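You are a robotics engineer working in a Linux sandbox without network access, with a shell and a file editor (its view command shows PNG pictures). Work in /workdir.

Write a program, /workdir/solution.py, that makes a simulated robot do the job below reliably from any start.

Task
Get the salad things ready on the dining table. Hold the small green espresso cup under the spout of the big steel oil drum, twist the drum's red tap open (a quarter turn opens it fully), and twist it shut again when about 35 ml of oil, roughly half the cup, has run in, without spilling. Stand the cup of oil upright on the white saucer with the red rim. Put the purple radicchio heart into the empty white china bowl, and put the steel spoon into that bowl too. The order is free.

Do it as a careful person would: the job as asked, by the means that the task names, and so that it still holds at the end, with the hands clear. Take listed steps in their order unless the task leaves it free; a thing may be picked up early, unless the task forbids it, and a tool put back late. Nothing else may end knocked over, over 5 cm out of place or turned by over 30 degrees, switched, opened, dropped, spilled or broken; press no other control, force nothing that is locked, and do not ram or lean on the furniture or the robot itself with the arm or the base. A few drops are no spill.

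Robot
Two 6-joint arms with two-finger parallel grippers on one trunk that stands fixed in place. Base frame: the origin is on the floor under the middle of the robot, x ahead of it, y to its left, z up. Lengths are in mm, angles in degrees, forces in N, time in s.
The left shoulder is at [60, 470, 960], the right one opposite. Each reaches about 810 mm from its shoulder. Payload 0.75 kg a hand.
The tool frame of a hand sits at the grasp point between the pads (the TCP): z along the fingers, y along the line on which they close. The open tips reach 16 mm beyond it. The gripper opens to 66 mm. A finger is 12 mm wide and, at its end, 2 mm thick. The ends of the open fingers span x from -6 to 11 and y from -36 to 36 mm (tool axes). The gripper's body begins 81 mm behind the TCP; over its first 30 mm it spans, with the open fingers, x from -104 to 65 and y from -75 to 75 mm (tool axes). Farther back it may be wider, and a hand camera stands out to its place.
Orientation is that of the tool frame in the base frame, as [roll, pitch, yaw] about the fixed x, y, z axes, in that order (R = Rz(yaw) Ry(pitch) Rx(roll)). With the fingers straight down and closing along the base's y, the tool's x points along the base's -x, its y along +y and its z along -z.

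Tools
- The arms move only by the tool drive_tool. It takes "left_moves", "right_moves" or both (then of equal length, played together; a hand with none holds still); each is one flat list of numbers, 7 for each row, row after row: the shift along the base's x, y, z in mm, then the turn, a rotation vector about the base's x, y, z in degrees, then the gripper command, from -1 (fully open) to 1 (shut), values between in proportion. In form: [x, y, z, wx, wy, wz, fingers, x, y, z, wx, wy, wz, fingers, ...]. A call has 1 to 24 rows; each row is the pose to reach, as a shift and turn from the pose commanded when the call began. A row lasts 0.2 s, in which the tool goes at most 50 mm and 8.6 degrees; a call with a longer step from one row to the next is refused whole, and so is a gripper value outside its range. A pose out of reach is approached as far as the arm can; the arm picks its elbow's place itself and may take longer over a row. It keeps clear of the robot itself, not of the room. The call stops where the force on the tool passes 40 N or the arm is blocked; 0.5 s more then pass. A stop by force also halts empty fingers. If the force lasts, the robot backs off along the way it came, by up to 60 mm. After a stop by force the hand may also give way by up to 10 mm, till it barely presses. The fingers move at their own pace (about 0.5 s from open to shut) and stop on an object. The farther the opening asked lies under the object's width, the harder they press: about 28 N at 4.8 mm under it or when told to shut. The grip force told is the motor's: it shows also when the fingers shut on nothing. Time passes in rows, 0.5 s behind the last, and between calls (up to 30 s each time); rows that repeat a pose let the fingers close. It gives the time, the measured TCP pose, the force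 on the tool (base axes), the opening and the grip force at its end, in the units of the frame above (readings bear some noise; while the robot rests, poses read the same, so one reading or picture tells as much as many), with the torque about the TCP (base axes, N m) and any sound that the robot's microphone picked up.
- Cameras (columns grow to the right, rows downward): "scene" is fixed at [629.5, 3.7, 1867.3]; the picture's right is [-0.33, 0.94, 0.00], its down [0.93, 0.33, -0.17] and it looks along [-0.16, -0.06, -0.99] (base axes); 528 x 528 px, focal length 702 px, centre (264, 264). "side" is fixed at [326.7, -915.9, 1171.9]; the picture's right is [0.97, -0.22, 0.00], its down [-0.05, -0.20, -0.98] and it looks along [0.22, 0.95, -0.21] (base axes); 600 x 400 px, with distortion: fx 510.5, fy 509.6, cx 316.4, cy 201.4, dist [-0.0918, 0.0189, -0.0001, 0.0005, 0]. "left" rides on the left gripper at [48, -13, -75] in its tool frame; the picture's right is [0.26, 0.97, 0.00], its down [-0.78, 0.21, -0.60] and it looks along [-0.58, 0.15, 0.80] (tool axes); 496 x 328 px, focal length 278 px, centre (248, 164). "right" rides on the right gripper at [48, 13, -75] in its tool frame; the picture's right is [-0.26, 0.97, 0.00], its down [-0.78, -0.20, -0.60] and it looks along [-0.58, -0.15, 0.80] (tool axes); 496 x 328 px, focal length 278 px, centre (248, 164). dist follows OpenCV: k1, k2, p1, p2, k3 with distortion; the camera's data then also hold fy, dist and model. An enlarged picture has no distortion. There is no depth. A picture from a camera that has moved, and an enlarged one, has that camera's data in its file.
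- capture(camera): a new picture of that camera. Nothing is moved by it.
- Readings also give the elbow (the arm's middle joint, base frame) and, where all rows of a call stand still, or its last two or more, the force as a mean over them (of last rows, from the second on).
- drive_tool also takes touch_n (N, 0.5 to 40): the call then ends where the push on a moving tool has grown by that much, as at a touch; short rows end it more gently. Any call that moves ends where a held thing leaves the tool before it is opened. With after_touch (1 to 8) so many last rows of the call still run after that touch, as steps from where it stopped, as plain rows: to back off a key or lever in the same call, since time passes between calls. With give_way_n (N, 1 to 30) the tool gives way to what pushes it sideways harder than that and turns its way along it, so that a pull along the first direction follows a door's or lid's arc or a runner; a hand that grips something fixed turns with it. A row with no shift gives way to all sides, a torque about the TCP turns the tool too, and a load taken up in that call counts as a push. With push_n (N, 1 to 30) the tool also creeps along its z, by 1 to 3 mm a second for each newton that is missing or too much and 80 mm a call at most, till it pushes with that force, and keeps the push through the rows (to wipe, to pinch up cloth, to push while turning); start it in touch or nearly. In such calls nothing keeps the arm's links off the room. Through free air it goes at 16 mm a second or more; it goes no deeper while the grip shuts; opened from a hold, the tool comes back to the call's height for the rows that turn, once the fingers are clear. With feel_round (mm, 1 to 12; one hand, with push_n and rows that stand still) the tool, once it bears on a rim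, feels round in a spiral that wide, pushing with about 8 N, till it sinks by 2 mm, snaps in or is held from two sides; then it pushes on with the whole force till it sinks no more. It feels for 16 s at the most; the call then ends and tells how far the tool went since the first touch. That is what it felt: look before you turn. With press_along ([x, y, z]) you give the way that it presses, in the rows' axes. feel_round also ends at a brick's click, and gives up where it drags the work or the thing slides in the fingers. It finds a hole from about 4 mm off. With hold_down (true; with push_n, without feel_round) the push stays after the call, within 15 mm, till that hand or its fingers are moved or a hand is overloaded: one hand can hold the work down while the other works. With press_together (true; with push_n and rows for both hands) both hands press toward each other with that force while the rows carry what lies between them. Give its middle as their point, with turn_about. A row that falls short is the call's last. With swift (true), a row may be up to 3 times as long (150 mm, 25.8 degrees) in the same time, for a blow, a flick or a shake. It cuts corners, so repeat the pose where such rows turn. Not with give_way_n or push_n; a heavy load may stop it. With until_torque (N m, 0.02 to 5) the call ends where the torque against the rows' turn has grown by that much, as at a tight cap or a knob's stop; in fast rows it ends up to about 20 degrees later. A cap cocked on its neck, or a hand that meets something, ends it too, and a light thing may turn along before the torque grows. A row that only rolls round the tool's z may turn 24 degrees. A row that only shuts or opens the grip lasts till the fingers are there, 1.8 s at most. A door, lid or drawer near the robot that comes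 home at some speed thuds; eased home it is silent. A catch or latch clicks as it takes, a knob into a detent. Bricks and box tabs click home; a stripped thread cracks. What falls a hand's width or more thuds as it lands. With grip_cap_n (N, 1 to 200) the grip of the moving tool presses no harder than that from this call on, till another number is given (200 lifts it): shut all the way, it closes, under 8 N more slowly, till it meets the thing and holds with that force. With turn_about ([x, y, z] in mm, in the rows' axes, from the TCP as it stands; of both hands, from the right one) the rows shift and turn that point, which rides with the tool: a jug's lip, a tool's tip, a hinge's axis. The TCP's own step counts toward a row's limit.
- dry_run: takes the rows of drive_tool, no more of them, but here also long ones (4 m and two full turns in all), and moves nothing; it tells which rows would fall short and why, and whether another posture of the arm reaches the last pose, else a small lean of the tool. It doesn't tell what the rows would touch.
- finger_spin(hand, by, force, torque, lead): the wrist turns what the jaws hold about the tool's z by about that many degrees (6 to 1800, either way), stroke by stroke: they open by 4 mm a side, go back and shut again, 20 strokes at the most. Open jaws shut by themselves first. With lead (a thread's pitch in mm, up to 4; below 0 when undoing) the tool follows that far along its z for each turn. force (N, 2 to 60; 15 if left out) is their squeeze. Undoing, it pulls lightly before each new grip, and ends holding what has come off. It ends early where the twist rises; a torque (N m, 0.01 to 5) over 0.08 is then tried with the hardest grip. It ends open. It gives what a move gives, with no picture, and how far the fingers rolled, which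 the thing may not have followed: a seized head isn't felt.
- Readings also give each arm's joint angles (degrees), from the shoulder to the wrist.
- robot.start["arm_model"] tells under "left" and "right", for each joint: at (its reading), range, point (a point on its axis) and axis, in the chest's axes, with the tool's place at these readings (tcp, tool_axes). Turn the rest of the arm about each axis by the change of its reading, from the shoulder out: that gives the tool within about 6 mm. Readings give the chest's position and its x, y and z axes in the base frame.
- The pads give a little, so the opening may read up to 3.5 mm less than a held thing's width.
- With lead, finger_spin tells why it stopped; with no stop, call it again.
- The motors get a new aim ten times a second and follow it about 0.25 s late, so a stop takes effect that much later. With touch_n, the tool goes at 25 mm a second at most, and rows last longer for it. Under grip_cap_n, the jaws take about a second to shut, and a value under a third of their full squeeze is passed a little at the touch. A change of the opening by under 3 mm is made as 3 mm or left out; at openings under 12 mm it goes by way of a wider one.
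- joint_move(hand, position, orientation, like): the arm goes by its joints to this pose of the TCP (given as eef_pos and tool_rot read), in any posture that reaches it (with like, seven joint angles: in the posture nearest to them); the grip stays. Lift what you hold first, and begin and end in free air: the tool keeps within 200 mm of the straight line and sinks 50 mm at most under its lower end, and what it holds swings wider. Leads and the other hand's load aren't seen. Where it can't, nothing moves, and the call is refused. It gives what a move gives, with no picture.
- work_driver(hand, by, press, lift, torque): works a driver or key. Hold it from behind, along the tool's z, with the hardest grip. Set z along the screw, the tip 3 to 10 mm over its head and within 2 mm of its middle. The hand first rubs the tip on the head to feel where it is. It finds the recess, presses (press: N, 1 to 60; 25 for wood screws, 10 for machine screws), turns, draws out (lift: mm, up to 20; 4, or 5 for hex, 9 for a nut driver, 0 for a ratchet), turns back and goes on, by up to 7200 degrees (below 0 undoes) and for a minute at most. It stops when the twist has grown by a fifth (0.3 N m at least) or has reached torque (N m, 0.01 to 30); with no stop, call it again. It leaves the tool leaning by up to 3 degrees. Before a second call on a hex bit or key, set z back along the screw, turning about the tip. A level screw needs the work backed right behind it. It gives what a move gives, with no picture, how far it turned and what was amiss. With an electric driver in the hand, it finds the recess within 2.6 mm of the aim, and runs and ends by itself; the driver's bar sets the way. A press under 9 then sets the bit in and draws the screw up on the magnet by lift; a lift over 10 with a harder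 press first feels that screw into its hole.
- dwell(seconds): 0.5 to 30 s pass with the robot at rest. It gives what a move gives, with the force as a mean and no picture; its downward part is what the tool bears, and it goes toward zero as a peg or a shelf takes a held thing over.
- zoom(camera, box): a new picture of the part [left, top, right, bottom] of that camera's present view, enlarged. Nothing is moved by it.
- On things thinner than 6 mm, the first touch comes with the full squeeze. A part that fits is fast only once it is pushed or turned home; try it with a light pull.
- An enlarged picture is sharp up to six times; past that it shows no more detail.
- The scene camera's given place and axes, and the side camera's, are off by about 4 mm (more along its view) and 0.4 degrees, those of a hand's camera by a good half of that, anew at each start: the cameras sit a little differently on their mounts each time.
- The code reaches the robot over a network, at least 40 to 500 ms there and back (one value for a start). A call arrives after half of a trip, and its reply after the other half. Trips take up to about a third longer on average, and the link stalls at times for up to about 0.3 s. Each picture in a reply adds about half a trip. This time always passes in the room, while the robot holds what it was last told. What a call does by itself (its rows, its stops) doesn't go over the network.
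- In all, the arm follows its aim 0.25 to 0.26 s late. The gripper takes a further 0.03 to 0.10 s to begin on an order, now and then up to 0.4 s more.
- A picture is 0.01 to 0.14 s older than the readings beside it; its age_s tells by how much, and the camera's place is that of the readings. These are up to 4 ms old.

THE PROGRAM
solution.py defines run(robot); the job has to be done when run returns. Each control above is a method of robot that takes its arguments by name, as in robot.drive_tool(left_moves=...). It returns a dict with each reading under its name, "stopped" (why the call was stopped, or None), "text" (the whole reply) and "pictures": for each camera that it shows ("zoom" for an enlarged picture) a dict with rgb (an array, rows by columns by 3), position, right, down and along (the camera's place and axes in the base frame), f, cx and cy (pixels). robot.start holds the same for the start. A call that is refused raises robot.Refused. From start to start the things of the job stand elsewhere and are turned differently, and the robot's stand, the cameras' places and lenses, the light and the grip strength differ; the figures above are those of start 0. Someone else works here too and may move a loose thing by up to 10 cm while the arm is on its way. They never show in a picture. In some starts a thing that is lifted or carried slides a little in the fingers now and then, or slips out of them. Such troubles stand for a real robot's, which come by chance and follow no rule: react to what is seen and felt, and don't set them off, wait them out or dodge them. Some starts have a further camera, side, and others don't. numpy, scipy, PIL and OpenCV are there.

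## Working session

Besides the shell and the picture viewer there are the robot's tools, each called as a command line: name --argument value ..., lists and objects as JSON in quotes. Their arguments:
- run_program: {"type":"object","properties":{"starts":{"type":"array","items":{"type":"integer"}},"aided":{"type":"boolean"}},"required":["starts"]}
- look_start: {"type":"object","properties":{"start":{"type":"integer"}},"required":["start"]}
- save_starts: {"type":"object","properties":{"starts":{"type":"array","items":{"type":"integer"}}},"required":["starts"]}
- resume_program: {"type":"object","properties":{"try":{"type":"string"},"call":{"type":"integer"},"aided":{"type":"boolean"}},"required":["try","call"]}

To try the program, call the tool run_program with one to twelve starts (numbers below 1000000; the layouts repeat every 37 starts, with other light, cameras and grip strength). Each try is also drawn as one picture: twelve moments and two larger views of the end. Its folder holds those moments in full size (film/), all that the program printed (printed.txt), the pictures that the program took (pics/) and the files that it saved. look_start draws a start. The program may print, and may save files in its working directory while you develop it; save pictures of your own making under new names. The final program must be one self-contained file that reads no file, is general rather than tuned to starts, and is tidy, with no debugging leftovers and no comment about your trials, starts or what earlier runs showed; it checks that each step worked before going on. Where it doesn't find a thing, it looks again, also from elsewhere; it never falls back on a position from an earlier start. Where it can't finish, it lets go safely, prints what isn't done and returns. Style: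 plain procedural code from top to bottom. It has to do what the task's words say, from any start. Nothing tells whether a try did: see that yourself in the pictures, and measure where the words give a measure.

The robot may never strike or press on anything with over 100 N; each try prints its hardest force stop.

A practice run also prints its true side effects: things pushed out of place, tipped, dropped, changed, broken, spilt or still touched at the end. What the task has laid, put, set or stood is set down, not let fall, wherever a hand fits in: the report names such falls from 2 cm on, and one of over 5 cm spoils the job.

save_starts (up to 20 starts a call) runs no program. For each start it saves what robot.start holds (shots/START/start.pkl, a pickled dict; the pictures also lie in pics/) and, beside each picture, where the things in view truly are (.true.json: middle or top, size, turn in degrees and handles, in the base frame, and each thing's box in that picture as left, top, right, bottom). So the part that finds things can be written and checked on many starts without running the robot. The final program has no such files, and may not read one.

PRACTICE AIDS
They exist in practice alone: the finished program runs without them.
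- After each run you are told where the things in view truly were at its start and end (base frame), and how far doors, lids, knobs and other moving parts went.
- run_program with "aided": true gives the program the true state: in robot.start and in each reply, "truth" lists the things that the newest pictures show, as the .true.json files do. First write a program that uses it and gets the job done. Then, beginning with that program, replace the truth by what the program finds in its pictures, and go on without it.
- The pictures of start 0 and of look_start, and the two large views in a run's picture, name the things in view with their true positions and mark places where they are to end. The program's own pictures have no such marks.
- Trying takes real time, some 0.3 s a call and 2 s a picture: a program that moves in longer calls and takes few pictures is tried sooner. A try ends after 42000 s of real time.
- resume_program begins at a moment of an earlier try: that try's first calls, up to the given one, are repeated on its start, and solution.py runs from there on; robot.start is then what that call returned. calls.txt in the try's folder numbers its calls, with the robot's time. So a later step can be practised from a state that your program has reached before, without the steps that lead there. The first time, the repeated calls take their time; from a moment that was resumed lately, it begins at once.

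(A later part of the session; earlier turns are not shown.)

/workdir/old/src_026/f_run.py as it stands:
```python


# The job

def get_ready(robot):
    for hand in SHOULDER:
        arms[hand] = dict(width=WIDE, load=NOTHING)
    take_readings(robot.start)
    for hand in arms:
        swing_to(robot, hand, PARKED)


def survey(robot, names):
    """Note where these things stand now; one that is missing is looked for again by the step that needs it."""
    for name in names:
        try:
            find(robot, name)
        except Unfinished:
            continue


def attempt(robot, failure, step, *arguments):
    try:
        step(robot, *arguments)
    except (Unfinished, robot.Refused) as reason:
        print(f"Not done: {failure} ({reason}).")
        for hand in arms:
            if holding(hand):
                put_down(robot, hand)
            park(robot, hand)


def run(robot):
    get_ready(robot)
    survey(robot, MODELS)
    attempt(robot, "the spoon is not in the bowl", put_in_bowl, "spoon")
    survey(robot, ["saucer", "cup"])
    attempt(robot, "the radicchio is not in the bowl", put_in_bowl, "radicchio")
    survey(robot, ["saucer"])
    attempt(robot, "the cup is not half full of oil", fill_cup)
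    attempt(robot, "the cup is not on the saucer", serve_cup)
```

```bash
cd /workdir && cat src/c_plan.py && cat src/f_run.py && cat mk.sh brief.sh
```

```text
# Planning

ROOMY = 20.0

# The hand behind its fingers, as ranges of x, y and z in the tool frame: rails, cameras and wrist.
HAND_BODY = [((-35, 32), (-74, 74), (-96, -88)), ((-22, 22), (-74, 74), (-88, -66)), ((44, 65), (-25, 25), (-94, -72)),
             ((-107, -57), (-23, 23), (-135, -95)), ((-30, 28), (-35, 35), (-220, -96))]

# Obstacles, as ranges of x, y and z and a corner radius in each thing's own frame. The tap's frame also holds
# what stands around it: pipe, spout, drum, block, fruit bowl and two chair backs.
BLOCKS = {
    "cup": [((-28, 28), (-28, 28), (-26, 26), 28), ((20, 50), (-5, 5), (-16, 21), 4)],
    "saucer": [((-58, 58), (-58, 58), (-13, 2), 58)],
    "radicchio": [((-35, 35), (-28, 28), (-26, 24), 28)],
    "spoon": [((-94, 31), (-6, 6), (-9, 6), 5), ((31, 95), (-20, 20), (-9, 8), 19)],
    "bowl": [((-101, 101), (-101, 101), (-74, 4), 101)],
    "lever": [((-65, 53), (-8, 8), (-14, 6), 0), ((-65, 12), (-9, 9), (-32, -14), 0), ((-7, 7), (-7, 7), (-52, -32), 7),
              ((-325, -61), (-132, 132), (-114, 326), 132), ((-330, -58), (-136, 136), (-114, -63), 0),
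              ((-325, 25), (180, 530), (-114, 106), 175), ((-380, 38), (-320, -262), (-900, -12), 0),
              ((322, 385), (190, 600), (-900, -30), 0)],
}
BOWL_WALL = [(0, -67), (40, -67), (62, -52), (72, -34), (80, -7), (100, 3)]


def hand_parts(width):
    """The hand as blocks of eight corners in the tool frame, the two fingers first."""
    tip, middle, root = (grid(xs, np.add(ys, width / 2), [z]) for xs, ys, z in
                         (((-7, 8), (0, 3), 16), ((-29, 27), (7, 24), -45), ((-22, 22), (7, 25), -66)))
    fingers = [np.vstack(ends) * [1, side, 1] for ends in ((tip, middle), (middle, root)) for side in (1, -1)]
    return fingers + [grid(*ranges) for ranges in HAND_BODY]


def hand_points(width):
    points = []
    for corners in hand_parts(width):
        block = corners.reshape(2, 2, 2, 3)
        for _ in range(3):
            block = np.moveaxis(np.linspace(*block, int(length(block[1] - block[0]).max() / 22) + 2), 0, 2)
        points.append(block.reshape(-1, 3))
    return np.vstack(points)


def corner_distance(a, b):
    return np.sqrt(np.maximum(a, 0) ** 2 + np.maximum(b, 0) ** 2) + np.minimum(np.maximum(a, b), 0)


def distances_to(name, points):
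    """Signed distances from points to each block of a thing."""
    p = np.moveaxis(local(points, things[name]), -1, 0).astype(np.float32, order="C")
    distances = []
    for *ranges, radius in BLOCKS[name]:
        x, y, z = (np.abs(at - (low + high) / 2) - (high - low) / 2 for at, (low, high) in zip(p, ranges))
        distances.append(corner_distance(corner_distance(x + radius, y + radius) - radius, z))
    if name == "bowl":
        out = np.hypot(p[0], p[1])
        over = [((p[2] - z0) * (r1 - r0) - (out - r0) * (z1 - z0)) / float(np.hypot(r1 - r0, z1 - z0))
                for (r0, z0), (r1, z1) in zip(BOWL_WALL, BOWL_WALL[1:])]
        distances = [np.max([distances[0], np.min(over[:-1], 0), over[-1]], 0)]
    return distances


def clearances(points, skip=()):
    """How near a cloud of points comes to the table and to each obstacle."""
    distances = [d for name in things if name not in skip for d in distances_to(name, points)]
    return np.array([d.min(-1) for d in [points[..., 2] - TABLE, *distances]])


def crowding(points, skip=(), room=ROOMY):
    return np.sum(np.maximum(room - clearances(points, skip), 0) ** 2, 0)


def strain(hand, tcp, axes):
    """Zero for a pose well within the arm's reach; it rises steeply to about 700 at the limit, and on beyond it."""
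    q = arm_joints(hand, tcp, axes)
    excess = np.maximum(6 - joint_room(q), 0) + length(arm_pose(hand, q)[0] - tcp) / 3
    return 6 * excess ** 2 + 0.4 * excess ** 4


def best_of(cost, bounds):
    found = differential_evolution(lambda x: cost(*x), bounds, strategy="randtobest1bin", popsize=20, maxiter=70, tol=0.0,
                                   recombination=0.9, seed=0, polish=False, vectorized=True, updating="deferred")
    return found.x, found.fun


def way_out(axes):
    """The direction in which a hand backs away: between straight up and back along its fingers."""
    return unit(UP - axes[..., 2])


def arc_to(hand, q, pace):
    """A path by the joints that leans the arm back on the way, as far as it takes to pass over things."""
    arm = arms[hand]
    points = np.vstack([hand_points(arm["gap"]), arm["load"]])
    t = eased(int(max(length(arm_pose(hand, q)[0] - arm["tcp"]) / 22, np.abs(q - arm["joints"]).max() / 4) / pace) + 4)
    for lean in range(0, 40, 5):
        path = arm["joints"] + t * (q - arm["joints"]) - np.sin(np.pi * t) * [0, lean, 0, 0, 0, 0, 0]
        room = clearances(spread(points, *arm_pose(hand, np.vstack([arm["joints"], path]))))
        if np.all(room.min(1) > np.minimum(room[:, [0, -1]].min(1) - 3, 30)):
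            break
    return path


def travel(robot, hand, q):
    return persist(robot, hand, lambda pace: arc_to(hand, q, pace))


def park(robot, hand):
    if np.abs(arms[hand]["joints"] - PARKED).max() > 6:
        travel(robot, hand, PARKED)
        arms[hand]["sag"] = USUAL_SAG
        swing_to(robot, hand, PARKED)


# The job

def get_ready(robot):
    for hand in SHOULDER:
        arms[hand] = dict(width=WIDE, load=NOTHING, sag=USUAL_SAG, bias=(np.zeros(3), np.eye(3)))
    take_readings(robot.start)
    for hand, arm in arms.items():
        arm["aim"] = arm["joints"] - arm["sag"]
        swing_to(robot, hand, PARKED)
        park(robot, hand)


def survey(robot, names):
    """Note where these things stand now; one that is missing is looked for again by the step that needs it."""
    for name in names:
        try:
            find(robot, name)
        except Unfinished:
            continue


def attempt(robot, failure, step, *arguments):
    try:
        step(robot, *arguments)
    except (Unfinished, robot.Refused) as reason:
        print(f"Not done: {failure} ({reason}).")
        for hand in arms:
            if len(arms[hand]["load"]):
                put_down(robot, hand)
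            park(robot, hand)


def run(robot):
    get_ready(robot)
    survey(robot, MODELS)
    attempt(robot, "the spoon is not in the bowl", put_in_bowl, "spoon")
    survey(robot, ["saucer", "cup"])
    attempt(robot, "the radicchio is not in the bowl", put_in_bowl, "radicchio")
    survey(robot, ["saucer"])
    attempt(robot, "the cup is not half full of oil", fill_cup)
    attempt(robot, "the cup is not on the saucer", serve_cup)
#!/bin/sh
# mk.sh [trial.py]  -> solution.py with the development wrapper
cat src/*.py wrap.py $1 > solution.py && python -c "import solution"
#!/bin/sh
# brief.sh RUN  -> key lines of each start's log
for d in runs/$1_start*; do echo "== $d"; grep -E "OIL|grip|STOP|SHORT|REFUSED|in bowl .* False|on saucer False|straddle False|twist .* False|felt None|ONE BY|TURNED|near spoon|Traceback" $d/log.txt | sed -E "s/\{'name.*//; s/OIL ([0-9.]+) .*elev/OIL \1 elev/; s/near spoon .* q/near spoon q/; s/true \[[^]]*\] //" | cut -c1-110 | tr '\n' ';' | sed 's/;/; /g'; echo; done
```

```bash
cd /workdir && cat src/d_handle.py
```

```text
# Handling

LOOKOUTS = (("right", 45.0), ("right", 22.0), ("left", -48.0))
SPOON = np.vstack([SPOON_HEAD[::4] + [0, 0, 3], [[63, 0, -4]], np.linspace([26, 0, 6], [-94, 0, -7], 13)])

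# The grip force, the least and the most opening of a good hold, and the shape that the hand then carries.
# A spoon that rolls onto its edge is held well, though the fingers then read as shut.
HOLDS = {"spoon": (20.0, -5.0, 12.0, SPOON), "radicchio": (6.0, 42.0, 64.5, RADICCHIO[::5]),
         "cup": (15.0, 50.5, 57.0, CUP_BODY[::3])}


def holding(hand):
    arm = arms[hand]
    return len(arm["load"]) > 0 and arm["gap"] > arm["held_gap"] - 18


def find(robot, name):
    """Look for a thing where it last was, then all over the table: from above, and failing that from the hands."""
    last = things.pop(name, None)
    if last is not None and seen_from_above(robot, name, last):
        return
    free = [hand for hand in arms if not holding(hand)]
    for hand in free:
        park(robot, hand)
    if any(seen_from_above(robot, name, x) for x, _ in search_table(look(robot, "scene"), name)):
        return
    for hand, heading in [lookout for lookout in LOOKOUTS if lookout[0] in free]:
        travel(robot, hand, arm_joints(hand, SHOULDER[hand] + 430 * level(heading) + 50 * UP, tool_axes(heading, 90.0)))
        picture = look(robot, hand)
        x, quality = next(search_table(picture, name))
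        park(robot, hand)
        if seen_from_above(robot, name, x):
            return
        if quality > MODELS[name]["sure"]:
            things[name] = upright(x[:3], handle_yaw(picture, x) if name == "cup" else x[3])
            return
    raise Unfinished(f"the {name} was not found")


def carried(tcp, axes, before, after):
    """A tool pose moved along with a thing."""
    return placed(local(tcp, before), after), axes_of(after) @ axes_of(before).T @ axes


def back_away(robot, hand, by):
    tcp, axes = pose(hand)
    return move(robot, hand, tcp + by * way_out(axes), free=False)


def view_pose(tcp, axes, x, z, pitch=0.0):
    """A pose from which to look at a grasp: pitched about the closing line, with the grasp point at x, z in its frame."""
    axes = axes @ euler("Y", pitch)
    return tcp - axes @ [x, 0, z], axes


def close_in(robot, hand, name, tcp, axes, views):
    """Look at a thing from each view in turn; gives the planned grasp as the arm must read it."""
    seen = things[name]
    first, first_axes = view_pose(tcp, axes, *views[0])
    travel(robot, hand, arm_joints(hand, first + 45 * way_out(first_axes), first_axes))
    for view, reach in zip(views, (45.0, 15.0)):
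        if not move(robot, hand, *view_pose(*carried(tcp, axes, things[name], seen), *view), width=WIDE):
            return None
        seen, quality = find_near(look(robot, hand), CLOSE_UPS[name], seen, reach)
        if quality < CLOSE_UPS[name]["sure"]:
            return None
    return carried(tcp, axes, things[name], seen)


def touch_down(robot, hand, depth):
    """Sink by up to depth until the hand, or what it holds, bears on something; then ease off."""
    tcp, axes = pose(hand)
    for sunk in np.arange(8.0, depth + 8.0, 6.0):
        before = arms[hand]["tcp"][2]
        moved = follow(robot, hand, line(hand, tcp - sunk * UP, axes, 3.0), free=False)
        if not moved or (sunk > 8 and arms[hand]["tcp"][2] > max(tcp[2] - sunk + 5.5, before - 2.5)):
            follow(robot, hand, [arms[hand]["joints"]] * 2, free=False)
            return True
    return False


def grip(robot, hand, name, tcp, axes):
    """Shut the fingers on a thing at a planned grasp; if the opening fits, it becomes the hand's load."""
    arm = arms[hand]
    force, least, most, shape = HOLDS[name]
    if not least < set_fingers(robot, hand, 0.0, 8, grip_cap_n=force) < most:
        return False
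    arm.update(load=(placed(shape, things.pop(name)) - tcp) @ axes, held_gap=arm["gap"],
               bias=(arm["tcp"] - tcp, axes.T @ arm["axes"]))
    return True


def as_read(hand, tcp, axes):
    """What the arm must read to be at a true pose, going by what it read when it gripped its load."""
    shift, twist = arms[hand]["bias"]
    return tcp + shift, axes @ twist


def let_go(robot, hand, width=WIDE, by=70.0):
    set_fingers(robot, hand, width)
    arms[hand]["load"] = NOTHING
    back_away(robot, hand, by)


def put_down(robot, hand):
    """Set down what the hand still holds, where it is, and take the hand away."""
    if holding(hand):
        touch_down(robot, hand, 250.0)
    let_go(robot, hand)
    park(robot, hand)


# The spoon and the radicchio

SPOON_OPENING = 34.0
SPOON_VIEW = (-78.0, 105.0)


def radicchio_grasp():
    """The radicchio barely fits between the fingers, and it pops out unless their tips get past its middle."""
    radicchio = things["radicchio"]

    def grasp(heading, dip, roll, short, high):
        axes = tool_axes(heading, dip, roll)
        return radicchio[:3] - short[..., None] * axes[..., 2] + high[..., None] * UP, axes

    def cost(heading, dip, roll, short, high):
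        tcp, axes = grasp(heading, dip, roll, short, high)
        width = 2 * length(axes[..., 1] @ axes_of(radicchio) * RADICCHIO_RADII)
        crowd = sum(crowding(spread(hand_points(WIDE), tcp - back * axes[..., 2], axes), ["radicchio"], 15.0)
                    for back in (0, 50))
        return (crowd + strain("right", tcp - 0.5 * short[..., None] * axes[..., 2], axes)
                + 25 * np.maximum(width - 59.5, 0) ** 2 + 4 * short ** 2 + 4 * high ** 2 + 0.02 * (roll ** 2 + (dip - 60) ** 2))

    bearing = heading_of(radicchio[:3] - SHOULDER["right"])
    return grasp(*best_of(cost, [(bearing - 60, bearing + 60), (20, 80), (-40, 40), (0, 16), (0, 8)])[0])


def pick_radicchio(robot):
    tcp, axes = radicchio_grasp()
    goal = close_in(robot, "right", "radicchio", tcp, axes, [(-8, 58), (-3, 26)])
    return goal and move(robot, "right", *goal, step=8.0, free=False) and grip(robot, "right", "radicchio", tcp, axes)


def spoon_grasp():
    spoon = things["spoon"]

    def grasp(along, lean, sideways, flip):
        axes = euler("ZXY", spoon[3] + 180.0 * (flip > 0), sideways, 180 + lean)
        return placed([0, 0, 4], spoon) + along[..., None] * level(spoon[3]) - 5 * axes[..., 2], axes

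    def cost(along, lean, sideways, flip):
        tcp, axes = grasp(along, lean, sideways, flip)
        return (crowding(spread(hand_points(SPOON_OPENING), tcp, axes), ["spoon"]) + strain("right", tcp + 30 * UP, axes)
                + strain("right", tcp + 10 * unit((tcp - SHOULDER["right"]) * [1, 1, 0]), axes)
                + strain("right", *view_pose(tcp, axes, *SPOON_VIEW)) + (along + 4) ** 2 + 0.1 * lean ** 2 + 0.3 * sideways ** 2
                + 0.003 * np.abs(arm_joints("right", tcp, axes)[..., 6]) ** 2)

    return grasp(*best_of(cost, [(-30, 10), (-45, 45), (-35, 35), (-1, 1)])[0])


def spoon_view(tcp, axes):
    """The camera looks down as steeply as the reach allows: at a grazing angle it misjudges the distance."""
    pitches = np.arange(0.0, 55.0, 2.0)
    tcps, frames = view_pose(tcp, axes, *SPOON_VIEW, pitches)
    cost = (strain("right", tcps + 45 * way_out(frames), frames) + crowding(spread(hand_points(WIDE), tcps, frames))
            + 500 * np.maximum(frames[:, 2] @ [-0.6, 0, 0.8], -0.9))
    return (*SPOON_VIEW, pitches[cost.argmin()])


def pick_spoon(robot):
    """The fingertips go down to the table, and stay there as they close even if the hand leans to one side."""
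    tcp, axes = spoon_grasp()
    goal = close_in(robot, "right", "spoon", tcp, axes, [spoon_view(tcp, axes)])
    return (goal and move(robot, "right", goal[0] + 35 * UP, goal[1], width=SPOON_OPENING)
            and move(robot, "right", goal[0] + 10 * UP, goal[1], step=10.0, free=False) and touch_down(robot, "right", 32.0)
            and move(robot, "right", pose("right")[0] - 9 * abs(axes[2, 1]) * UP, width=SPOON_OPENING - 18, free=False)
            and grip(robot, "right", "spoon", tcp, axes))


def place_in_bowl(name, width):
    """The pose that holds the load lowest in the bowl, its heavy end first, with the hand clear of everything."""
    load, bowl = arms["right"]["load"], things["bowl"]
    next_grasp = things["radicchio"][:2] - 70 * unit(things["radicchio"][:2] - SHOULDER["right"][:2]) if "radicchio" in things else np.inf

    def release(heading, dip, roll, x, y, z):
        axes = tool_axes(heading, dip, roll)
        return bowl[:3] + np.stack([x, y, z], -1) - axes @ load.mean(0), axes

    def cost(heading, dip, roll, x, y, z):
        tcp, axes = release(heading, dip, roll, x, y, z)
        held = spread(load, tcp, axes)
        return (4 * crowding(spread(hand_points(width), tcp, axes), room=13.0) + strain("right", *as_read("right", tcp, axes))
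                + 20 * crowding(held, room=3.0) + 10 * crowding(held + 25 * way_out(axes)[:, None], room=5.0)
                + 0.1 * (x ** 2 + y ** 2) + 0.002 * roll ** 2 + 0.4 * (z + 54) ** 2 + 6 * z
                + 0.1 * np.maximum(160 - length(held[:, -1, :2] - next_grasp), 0) ** 2
                + 3 * held[:, :10, 2].mean(-1) * (name == "spoon"))

    bearing = heading_of(bowl[:3] - SHOULDER["right"])
    return release(*best_of(cost, [(bearing - 50, bearing + 50), (15, 90), (-170, 170), (-55, 55), (-55, 55), (-65, 15)])[0])


def lower_into_bowl(robot, name, width):
    """Carry the load over the bowl, make sure that the bowl is still there, and lower the load into it."""
    for _ in range(3):
        if not (back_away(robot, "right", 60.0) and holding("right")):
            return False
        bowl = things["bowl"]
        tcp, axes = as_read("right", *place_in_bowl(name, width))
        if not (travel(robot, "right", arm_joints("right", tcp + 85 * way_out(axes), axes)) and holding("right")):
            return False
        find(robot, "bowl")
        if length(things["bowl"][:3] - bowl[:3]) < 8:
            arrived = move(robot, "right", tcp + 20 * UP, axes, step=12.0, free=False)
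            touch_down(robot, "right", 18.0)
            return arrived
    return False


def lies_in_bowl(robot, name):
    find(robot, "bowl")
    bowl, model = things["bowl"], MODELS[name]
    picture = look(robot, "scene", bowl[:3], 170.0)
    slopes, sunk = ((10, 22, 34), 24) if name == "spoon" else ((0,), 40)
    guesses = [np.r_[bowl[:3] - sunk * UP, yaw, slope * level(yaw + 90)[:2]] for yaw in model["yaws"] for slope in slopes]
    x = search(picture, model, guesses, 70.0, 1.2, -UP)
    x, quality = fit(picture, model, x, x, [5, 5, 0.1, 10, 5, 5])
    if quality < 0.42 or length(placed(model["parts"][0][0].mean(0), x)[:2] - bowl[:2]) > 70:
        return False
    things[name] = x
    return True


def put_in_bowl(robot, name):
    pick, width = (pick_spoon, SPOON_OPENING) if name == "spoon" else (pick_radicchio, WIDE)
    for _ in range(8):
        find(robot, name)
        picked = pick(robot)
        if picked and not lower_into_bowl(robot, name, width) and holding("right"):
            touch_down(robot, "right", 250.0)
        let_go(robot, "right", width, 85.0)
        park(robot, "right")
        if picked and lies_in_bowl(robot, name):
            return
    raise Unfinished(f"the {name} could not be held")
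```

```bash
cd /workdir && cat src/e_oil.py
```

```text
# The cup

CUP_DIP, TURNING_DIP = 30.0, 60.0
SKEWS = np.arange(-46.0, 47.0, 2.0)
UNDER_SPOUT = np.array([4.0, -8.0, -88.0])
SLIDE = 40.0


def cup_grasp(centre, skew=0.0, dip=CUP_DIP):
    """The left hand on a cup, pointing away from its shoulder or skewed from that."""
    heading = heading_of(centre - SHOULDER["left"]) + skew
    return centre + 14 * UP - 2 * level(heading), tool_axes(heading, dip)


def skew_costs(centre, skip=(), dip=CUP_DIP):
    tcp, axes = cup_grasp(centre, SKEWS, dip)
    crowd = sum(crowding(spread(hand_points(WIDE), tcp - back * axes[..., 2], axes), skip) for back in (0, 50))
    return crowd + strain("left", tcp, axes) + 0.05 * SKEWS ** 2


def take_cup(robot, tcp, axes):
    goal = close_in(robot, "left", "cup", tcp, axes, [(-8, 60), (-3, 28)])
    return goal and move(robot, "left", *goal, step=8.0, free=False) and grip(robot, "left", "cup", tcp, axes)


def turn_cup(robot, centre, skews):
    """Take the cup from above, where its handle is less in the way, and turn it on the spot."""
    if take_cup(robot, *cup_grasp(centre, skews[0], TURNING_DIP)) and lift_cup(robot, 10.0):
        move(robot, "left", *as_read("left", *cup_grasp(centre + 10 * UP, skews[-1], TURNING_DIP)), step=10.0)
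    put_down(robot, "left")


def pick_cup(robot):
    """Take the cup from the side, with its handle ahead of the fingers or between them."""
    find(robot, "lever")
    for turns_left in (2, 1, 0):
        find(robot, "cup")
        cup = things["cup"]
        off = np.abs(wrap(cup[3] - heading_of(cup[:3] - SHOULDER["left"]) - SKEWS))
        plain, steep = (skew_costs(cup[:3], ["cup"], dip) for dip in (CUP_DIP, TURNING_DIP))
        costs = plain + 3 * np.maximum(np.minimum(off - 42, 154 - off), 0) ** 2
        if costs.min() < max(plain.min() + 500, steep.min()) or not turns_left:
            break
        turn_cup(robot, cup[:3], SKEWS[steep <= steep.min() + 70])
    clear_of_spout = length(cup[:2] - things["lever"][:2]) > 36
    return take_cup(robot, *cup_grasp(cup[:3], SKEWS[costs.argmin()])) and (clear_of_spout or slide_cup(robot, -SLIDE))


def upright_at(q, tcp, cup_axis):
    """Joint angles near q, with its twist of the forearm, that hold the cup upright at a point."""
    def misses(change):
        at, axes = arm_pose("left", q + change * [1, 1, 0, 1, 0, 1, 1])
        return np.r_[at - tcp, 100 * (axes @ cup_axis)[:2], 0.15 * change]

    return q + least_squares(misses, np.zeros(7), max_nfev=8).x * [1, 1, 0, 1, 0, 1, 1]


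def move_cup(robot, centre, skew=0.0):
    """Carry the cup to a place, in a line that bulges out round the tap as far as it must."""
    arm = arms["left"]
    grasp = cup_grasp(centre, skew)
    tcp, axes = as_read("left", *grasp)
    change = arm_joints("left", *grasp) - arm["joints"]
    t = eased(int(max(length(tcp - arm["tcp"]) / 8, np.abs(change).max() / 4)) + 2)
    guesses = arm["joints"] + t * change
    points = np.vstack([hand_points(arm["gap"]), arm["load"]])
    lines = [arm["tcp"] + t * (tcp - arm["tcp"]) + np.sin(np.pi * t) * bulge * level(things["lever"][3])
             for bulge in (0, 30, 60, 90)]
    crowd = [crowding(spread(points, tcps - arm["bias"][0], arm_pose("left", guesses)[1]), room=8.0).max() for tcps in lines]
    tcps = lines[np.argmin(np.add(crowd, [0, 20, 30, 40]))]
    return follow(robot, "left", [upright_at(q, at, axes[2]) for q, at in zip(guesses, tcps)]) and holding("left")


def lift_cup(robot, by):
    return move(robot, "left", pose("left")[0] + by * UP, step=8.0) and holding("left")


def slide_cup(robot, by):
    return abs(swivel(robot, "left", arms["left"]["joints"], by * eased(9)[:, 0]) - by) < 7 and holding("left")


def hover_cup(robot):
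    """Feel for the table and hold the cup just off it, wherever it has slid in the fingers."""
    tcp, axes = pose("left")
    touched = touch_down(robot, "left", 24.0)
    height = pose("left")[0][2] + 3.5
    move(robot, "left", np.r_[tcp[:2], height], axes, step=6.0, free=False)
    trim_height(robot, "left", height)
    return touched and holding("left")


def cup_is_off(robot, point, by):
    """Whether the scene camera, unless drum and hands block its view, shows the cup far from a point of the tap's frame."""
    under = placed(UNDER_SPOUT + 3 * UP, things["lever"])
    picture = look(robot, "scene", under, 75.0)
    if sample(picture["seen"], project(picture, under + CUP_MOUTH)).mean() < 0.5:
        return False
    cup, quality = find_on_table(picture, "cup", under, 20.0, 1.0)
    return quality < 0.3 or length((local(cup[:3], things["lever"]) - point)[:2]) > by


def stand_beside_spout(robot):
    """Standing the cup there sets it upright; it is then located and gripped anew at the right height."""
    under = placed(UNDER_SPOUT, things["lever"])
    beside = under - 58 * level(heading_of(under - SHOULDER["left"]))
    if not (lift_cup(robot, 30.0) and move_cup(robot, beside + 30 * UP) and touch_down(robot, "left", 54.0)
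            and holding("left")):
        return False
    set_fingers(robot, "left", WIDE)
    arms["left"]["load"] = NOTHING
    tcp, height = pose("left")[0], as_read("left", *cup_grasp(beside))[0][2]
    if abs(tcp[2] - height) > 5:
        move(robot, "left", np.r_[tcp[:2], height], step=6.0)
    return seen_from_above(robot, "cup", beside) and grip(robot, "left", "cup", *cup_grasp(things["cup"][:3]))


def hold_under_spout(robot):
    """The spout is barely higher than the cup, so the cup is slid in from the front, just off the table."""
    out = placed(UNDER_SPOUT, things["lever"]) - SHOULDER["left"]
    front = SHOULDER["left"] + turn(-np.degrees(SLIDE / length(out[:2])) * UP) @ out
    height = pose("left")[0][2]
    if not (lift_cup(robot, 10.0) and move_cup(robot, front + 8 * UP) and hover_cup(robot)
            and abs(pose("left")[0][2] - height - 3) < 8):
        return False
    if slide_cup(robot, SLIDE) and not cup_is_off(robot, UNDER_SPOUT, 9.0):
        return True
    slide_cup(robot, -SLIDE)
    return False


# The tap

OIL_ML, MOST_AT_ONCE, USUAL_FLOW = 35.0, 15.0, 8.5
FORK, FORK_OPEN = 26.0, 38.0
OPEN_ANGLE = 36.0
FEEL, PRESS = 15.0, 19.0
WATCH = np.array([135.0, 95.0, 122.0])
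CUP_INSIDE = np.array([[-22.0, 13.5], [-10.4, 22.0], [7.0, 23.9], [25.0, 24.9]])

oil = dict(ml=0.0, seconds=0.0)


def fork_pose(lever, slant, offset=(0.0, 0.0, 0.0)):
    """The right hand, camera on top, with its fingertips astride the lever or at an offset in the lever's frame."""
    skew, dip = slant
    axes = tool_axes(lever[3] + 180 + skew, dip, 180.0)
    tips = np.stack([36 - 0.22 * skew, -0.15 * skew, 0 * skew - 3], -1) + offset
    return placed(tips, lever) - 16 * axes[..., 2], axes


def fork_slant():
    """Skew and dip keep the right hand off the left one and its wrist bent; as much of them as the reach allows."""
    lever = things["lever"]
    least = np.clip(wrap(heading_of(lever[:3] - SHOULDER["right"]) - lever[3] + 180) + 7, 0, 17)

    def cost(skew, dip):
        return strain("right", *fork_pose(lever, (skew, dip), (-10, 0, 8))) - 10 * skew - 8 * dip

    return best_of(cost, [(least, 18), (15, 30)])[0]


def watch_pose(lever, slant):
    """The right hand with its camera looking past the lever at the cup's far wall."""
    axes = tool_axes(lever[3] + 200 + slant[0] / 3, min(slant[1], 25.0), 180.0)
    return placed(WATCH, lever) - axes @ [48, 13, -75], axes


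def unturned(lever):
    """A sighting of the lever with its known yaw, anchored where the fingers meet it."""
    yaw = things["lever"][3]
    return upright(placed([33, 0, 0], lever) - 33 * level(yaw), yaw)


def feel_lever(robot, slant):
    """The lever's place as the right arm reads it: seen from two places, and its top felt with the fingertips."""
    seen = things["lever"]
    for offset, reach in (((20, 25, 45), 35.0), ((0, 0, 34), 15.0)):
        move(robot, "right", *fork_pose(unturned(seen), slant, offset), step=12.0, width=54.0)
        picture = look(robot, "right")
        seen, quality = find_near(picture, MODELS["lever"], unturned(seen), reach)
        if quality < 0.55:
            return None
    move(robot, "right", *fork_pose(unturned(seen), slant, (0, 0, 34)), step=12.0)
    touched = set_fingers(robot, "right", 6.0, grip_cap_n=30.0) < 9 and touch_down(robot, "right", 42.0)
    tcp, axes = pose("right")
    guess = upright([*seen[:2], (tcp + axes @ [-6.5, 0, 16])[2] - 6], seen[3])
    lever = unturned(fit(picture, MODELS["lever"], seen, guess, [10, 10, 0.1, 10, 1, 1])[0])
    move(robot, "right", tcp + 14 * UP, step=8.0, free=False)
    move(robot, "right", *fork_pose(lever, slant, (36, 6, 28)), step=12.0, width=FORK_OPEN)
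    return lever if touched else None


def straddle(robot, lever, slant, out=0.0, aside=0.0):
    """Come in along the lever, a finger on either side of it, to an offset in its frame; false if the hand is off."""
    for offset in ((36, aside + 6, 0), (out, aside, 0)):
        tcp, axes = fork_pose(lever, slant, offset)
        move(robot, "right", tcp, axes, step=10.0, width=FORK_OPEN)
        trim_height(robot, "right", tcp[2])
        if np.any(np.abs((pose("right")[0] - tcp) @ axes_of(lever)) > [7.0, 7.0, 4.5]):
            return False
    return True


def press_shut(robot, q, stop, extra):
    """Push the lever against its stop, which is expected at a sideways offset from q; gives the offset reached."""
    return swivel(robot, "right", q, [stop - 3, stop + extra / 2] + [stop + extra] * 2, FORK)


def withdraw(robot, lever, slant):
    swivel(robot, "right", arms["right"]["joints"], [-4.0] * 3, FORK_OPEN)
    move(robot, "right", *fork_pose(lever, slant, (36, 6, 0)), step=10.0)
    move(robot, "right", *watch_pose(lever, slant), step=15.0, width=WIDE)


def twist_tap(robot, lever, slant, rows):
    """Feel the stop, then swing the lever open, hold it for so many rows and swing it shut, all in one call."""
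    if not straddle(robot, lever, slant):
        return False
    q = arms["right"]["joints"]
    stop = press_shut(robot, q, 4.0, FEEL)
    if not -8.0 < stop < FEEL - 2:
        return False
    tcp, axes = pose("right")
    arm = local(tcp + 16 * axes[:, 2], lever)[0] + 0.22 * slant[0]
    stroke = arm * np.tan(np.radians(OPEN_ANGLE)) + FORK - 8
    if swivel(robot, "right", q, stop + np.r_[-4, -0.6 * stroke, [-stroke] * (rows + 1), -0.5 * stroke, 2, PRESS, PRESS]) < stop:
        press_shut(robot, q, stop, PRESS + 6)
    return True


def make_sure_shut(robot, lever, slant):
    """Check the lever from above, noting any creep of the drum, and push harder at its end while it stands open."""
    for extra in PRESS + np.arange(4.0, 30.0, 6.0):
        withdraw(robot, lever, slant)
        seen = from_above(robot, "lever", things["lever"])
        angle = 0.0
        if seen is not None:
            angle = wrap(seen[3] - things["lever"][3])
            lever[:2] += seen[:2] - things["lever"][:2]
            things["lever"][:2] = seen[:2]
            if angle < 2.0:
                return
        aside = 44 * np.sin(np.radians(angle))
        straddle(robot, lever, slant, 8 - angle / 3, aside)
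        press_shut(robot, arms["right"]["joints"], aside + 4, extra)
    raise Unfinished("the tap could not be shut")


def oil_in(picture, cup):
    """Millilitres in the cup, from the line, level or slanted, at which its far wall turns from white to olive."""
    heights, around = np.arange(-20.0, 22.0, 0.25), np.arange(-70.0, 71.0, 2.0)
    eye = local(picture["position"], cup)
    z = heights[:, None, None] + np.outer(np.arange(-8, 9), np.sin(np.radians(around)))
    wall = np.interp(z, *CUP_INSIDE.T)[..., None] * level(heading_of(-eye) + around) + z[..., None] * UP
    at_rim = wall + (eye - wall) * (25.3 - wall[..., 2:]) / (eye[2] - wall[..., 2:])
    visible = length(at_rim[..., :2]) < 23
    visible = visible[6:] & visible[:-6]
    blue = np.log(sample(cv2.GaussianBlur(picture["rgb"][..., 2], (0, 0), 1.0), project(picture, placed(wall, cup))) + 10)
    score = (np.sum(np.tanh(2.5 * (blue[6:] - blue[:-6])).clip(-0.2) * visible, 2) / np.maximum(visible.sum(2), 30)).max(1)
    if score.max() < 0.5:
        return 0.0
    return float(np.pi * np.sum(np.interp(heights[:score.argmax() + 3], *CUP_INSIDE.T) ** 2) * 0.25 / 1000 + 3.5)


def measure_oil(robot, lever):
    """Read the level with the right hand's camera, from another place if the cup is unclear or the level has sunk."""
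    cup = upright(placed(UNDER_SPOUT + 8 * UP, lever))
    for _ in range(4):
        picture = look(robot, "right", cup[:3] + 20 * UP, 50.0, look(robot, "right"))
        seen = find_near(picture, CUP_RIM, cup, 35.0)[0]
        seen, quality = fit(picture, CUP_RIM, seen, upright(seen[:3]), [10, 10, 10, 0.1, 6, 6], 0.3)
        ml = oil_in(picture, seen)
        if quality > 0.45 and ml > oil["ml"] - 3:
            return ml
        move(robot, "right", pose("right")[0] + 12 * level(lever[3] + 90) + 8 * UP, step=12.0)
    raise Unfinished("the oil's level could not be seen")


def draw_oil(robot, slant):
    """Let the oil in by brisk turns of the tap, each timed by what the earlier ones brought."""
    lever, flow = None, USUAL_FLOW
    for _ in range(10):
        if oil["ml"] > OIL_ML - 2.5 or oil["seconds"] > 9.0 or not holding("left") or cup_is_off(robot, 0.0, 18.0):
            return
        if lever is None:
            lever = feel_lever(robot, slant)
            continue
        if oil["seconds"]:
            flow = max(oil["ml"] / oil["seconds"], USUAL_FLOW / 2)
        rows = int(np.clip(round(min(OIL_ML - oil["ml"], MOST_AT_ONCE) / flow / 0.2) - 1, 1, 16))
        twisted = twist_tap(robot, lever, slant, rows)
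        make_sure_shut(robot, lever, slant)
        if twisted:
            oil["seconds"] += 0.2 * (rows + 1)
            oil["ml"] = measure_oil(robot, lever)
        else:
            lever = None


def work_tap(robot):
    """With the cup under the spout, bring the right hand to the tap, draw the oil, and take hand and cup away again."""
    slant = fork_slant()
    ready = arm_joints("right", *fork_pose(things["lever"], slant, (40, 40, 60)))
    try:
        if travel(robot, "right", np.r_[PARKED[:4], ready[4:]]) and travel(robot, "right", ready):
            draw_oil(robot, slant)
    finally:
        back_away(robot, "right", 90.0)
        park(robot, "right")
        if holding("left"):
            hover_cup(robot)
            slide_cup(robot, -SLIDE)


def bring_under_spout(robot):
    for _ in range(3):
        if holding("left") and stand_beside_spout(robot) and hold_under_spout(robot):
            return True
    return False


def fill_cup(robot):
    for _ in range(5):
        if pick_cup(robot) and bring_under_spout(robot):
            work_tap(robot)
        if oil["ml"] > OIL_ML - 5:
            return
        put_down(robot, "left")
    raise Unfinished(f"about {oil['ml']:.0f} ml ran in")


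def set_on_saucer(robot):
    """Carry the cup over the saucer, centre it there by what the scene camera shows of both, and set it down."""
    if not lift_cup(robot, 28.0):
        return
    for _ in range(5):
        over = things["saucer"][:3] + 45 * UP
        skew = SKEWS[skew_costs(over - 24 * UP).argmin()]
        if not move_cup(robot, over, skew):
            return
        find(robot, "saucer")
        cup = from_above(robot, "cup", over)
        cup = over if cup is None else cup[:3]
        if length(things["saucer"][:2] - cup[:2]) < 5:
            return
        arms["left"]["bias"][0][:2] = (pose("left")[0] - cup_grasp(cup, skew)[0])[:2]
    raise Unfinished("the cup could not be centred over the saucer")


def stands_on_saucer(robot):
    find(robot, "saucer")
    return (seen_from_above(robot, "cup", things["saucer"][:3] + 21 * UP)
            and length(things["cup"][:2] - things["saucer"][:2]) < 14)


def serve_cup(robot):
    for _ in range(4):
        find(robot, "saucer")
        if holding("left") or pick_cup(robot):
            set_on_saucer(robot)
        put_down(robot, "left")
        if stands_on_saucer(robot):
            return
    raise Unfinished("it could not be held")
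```

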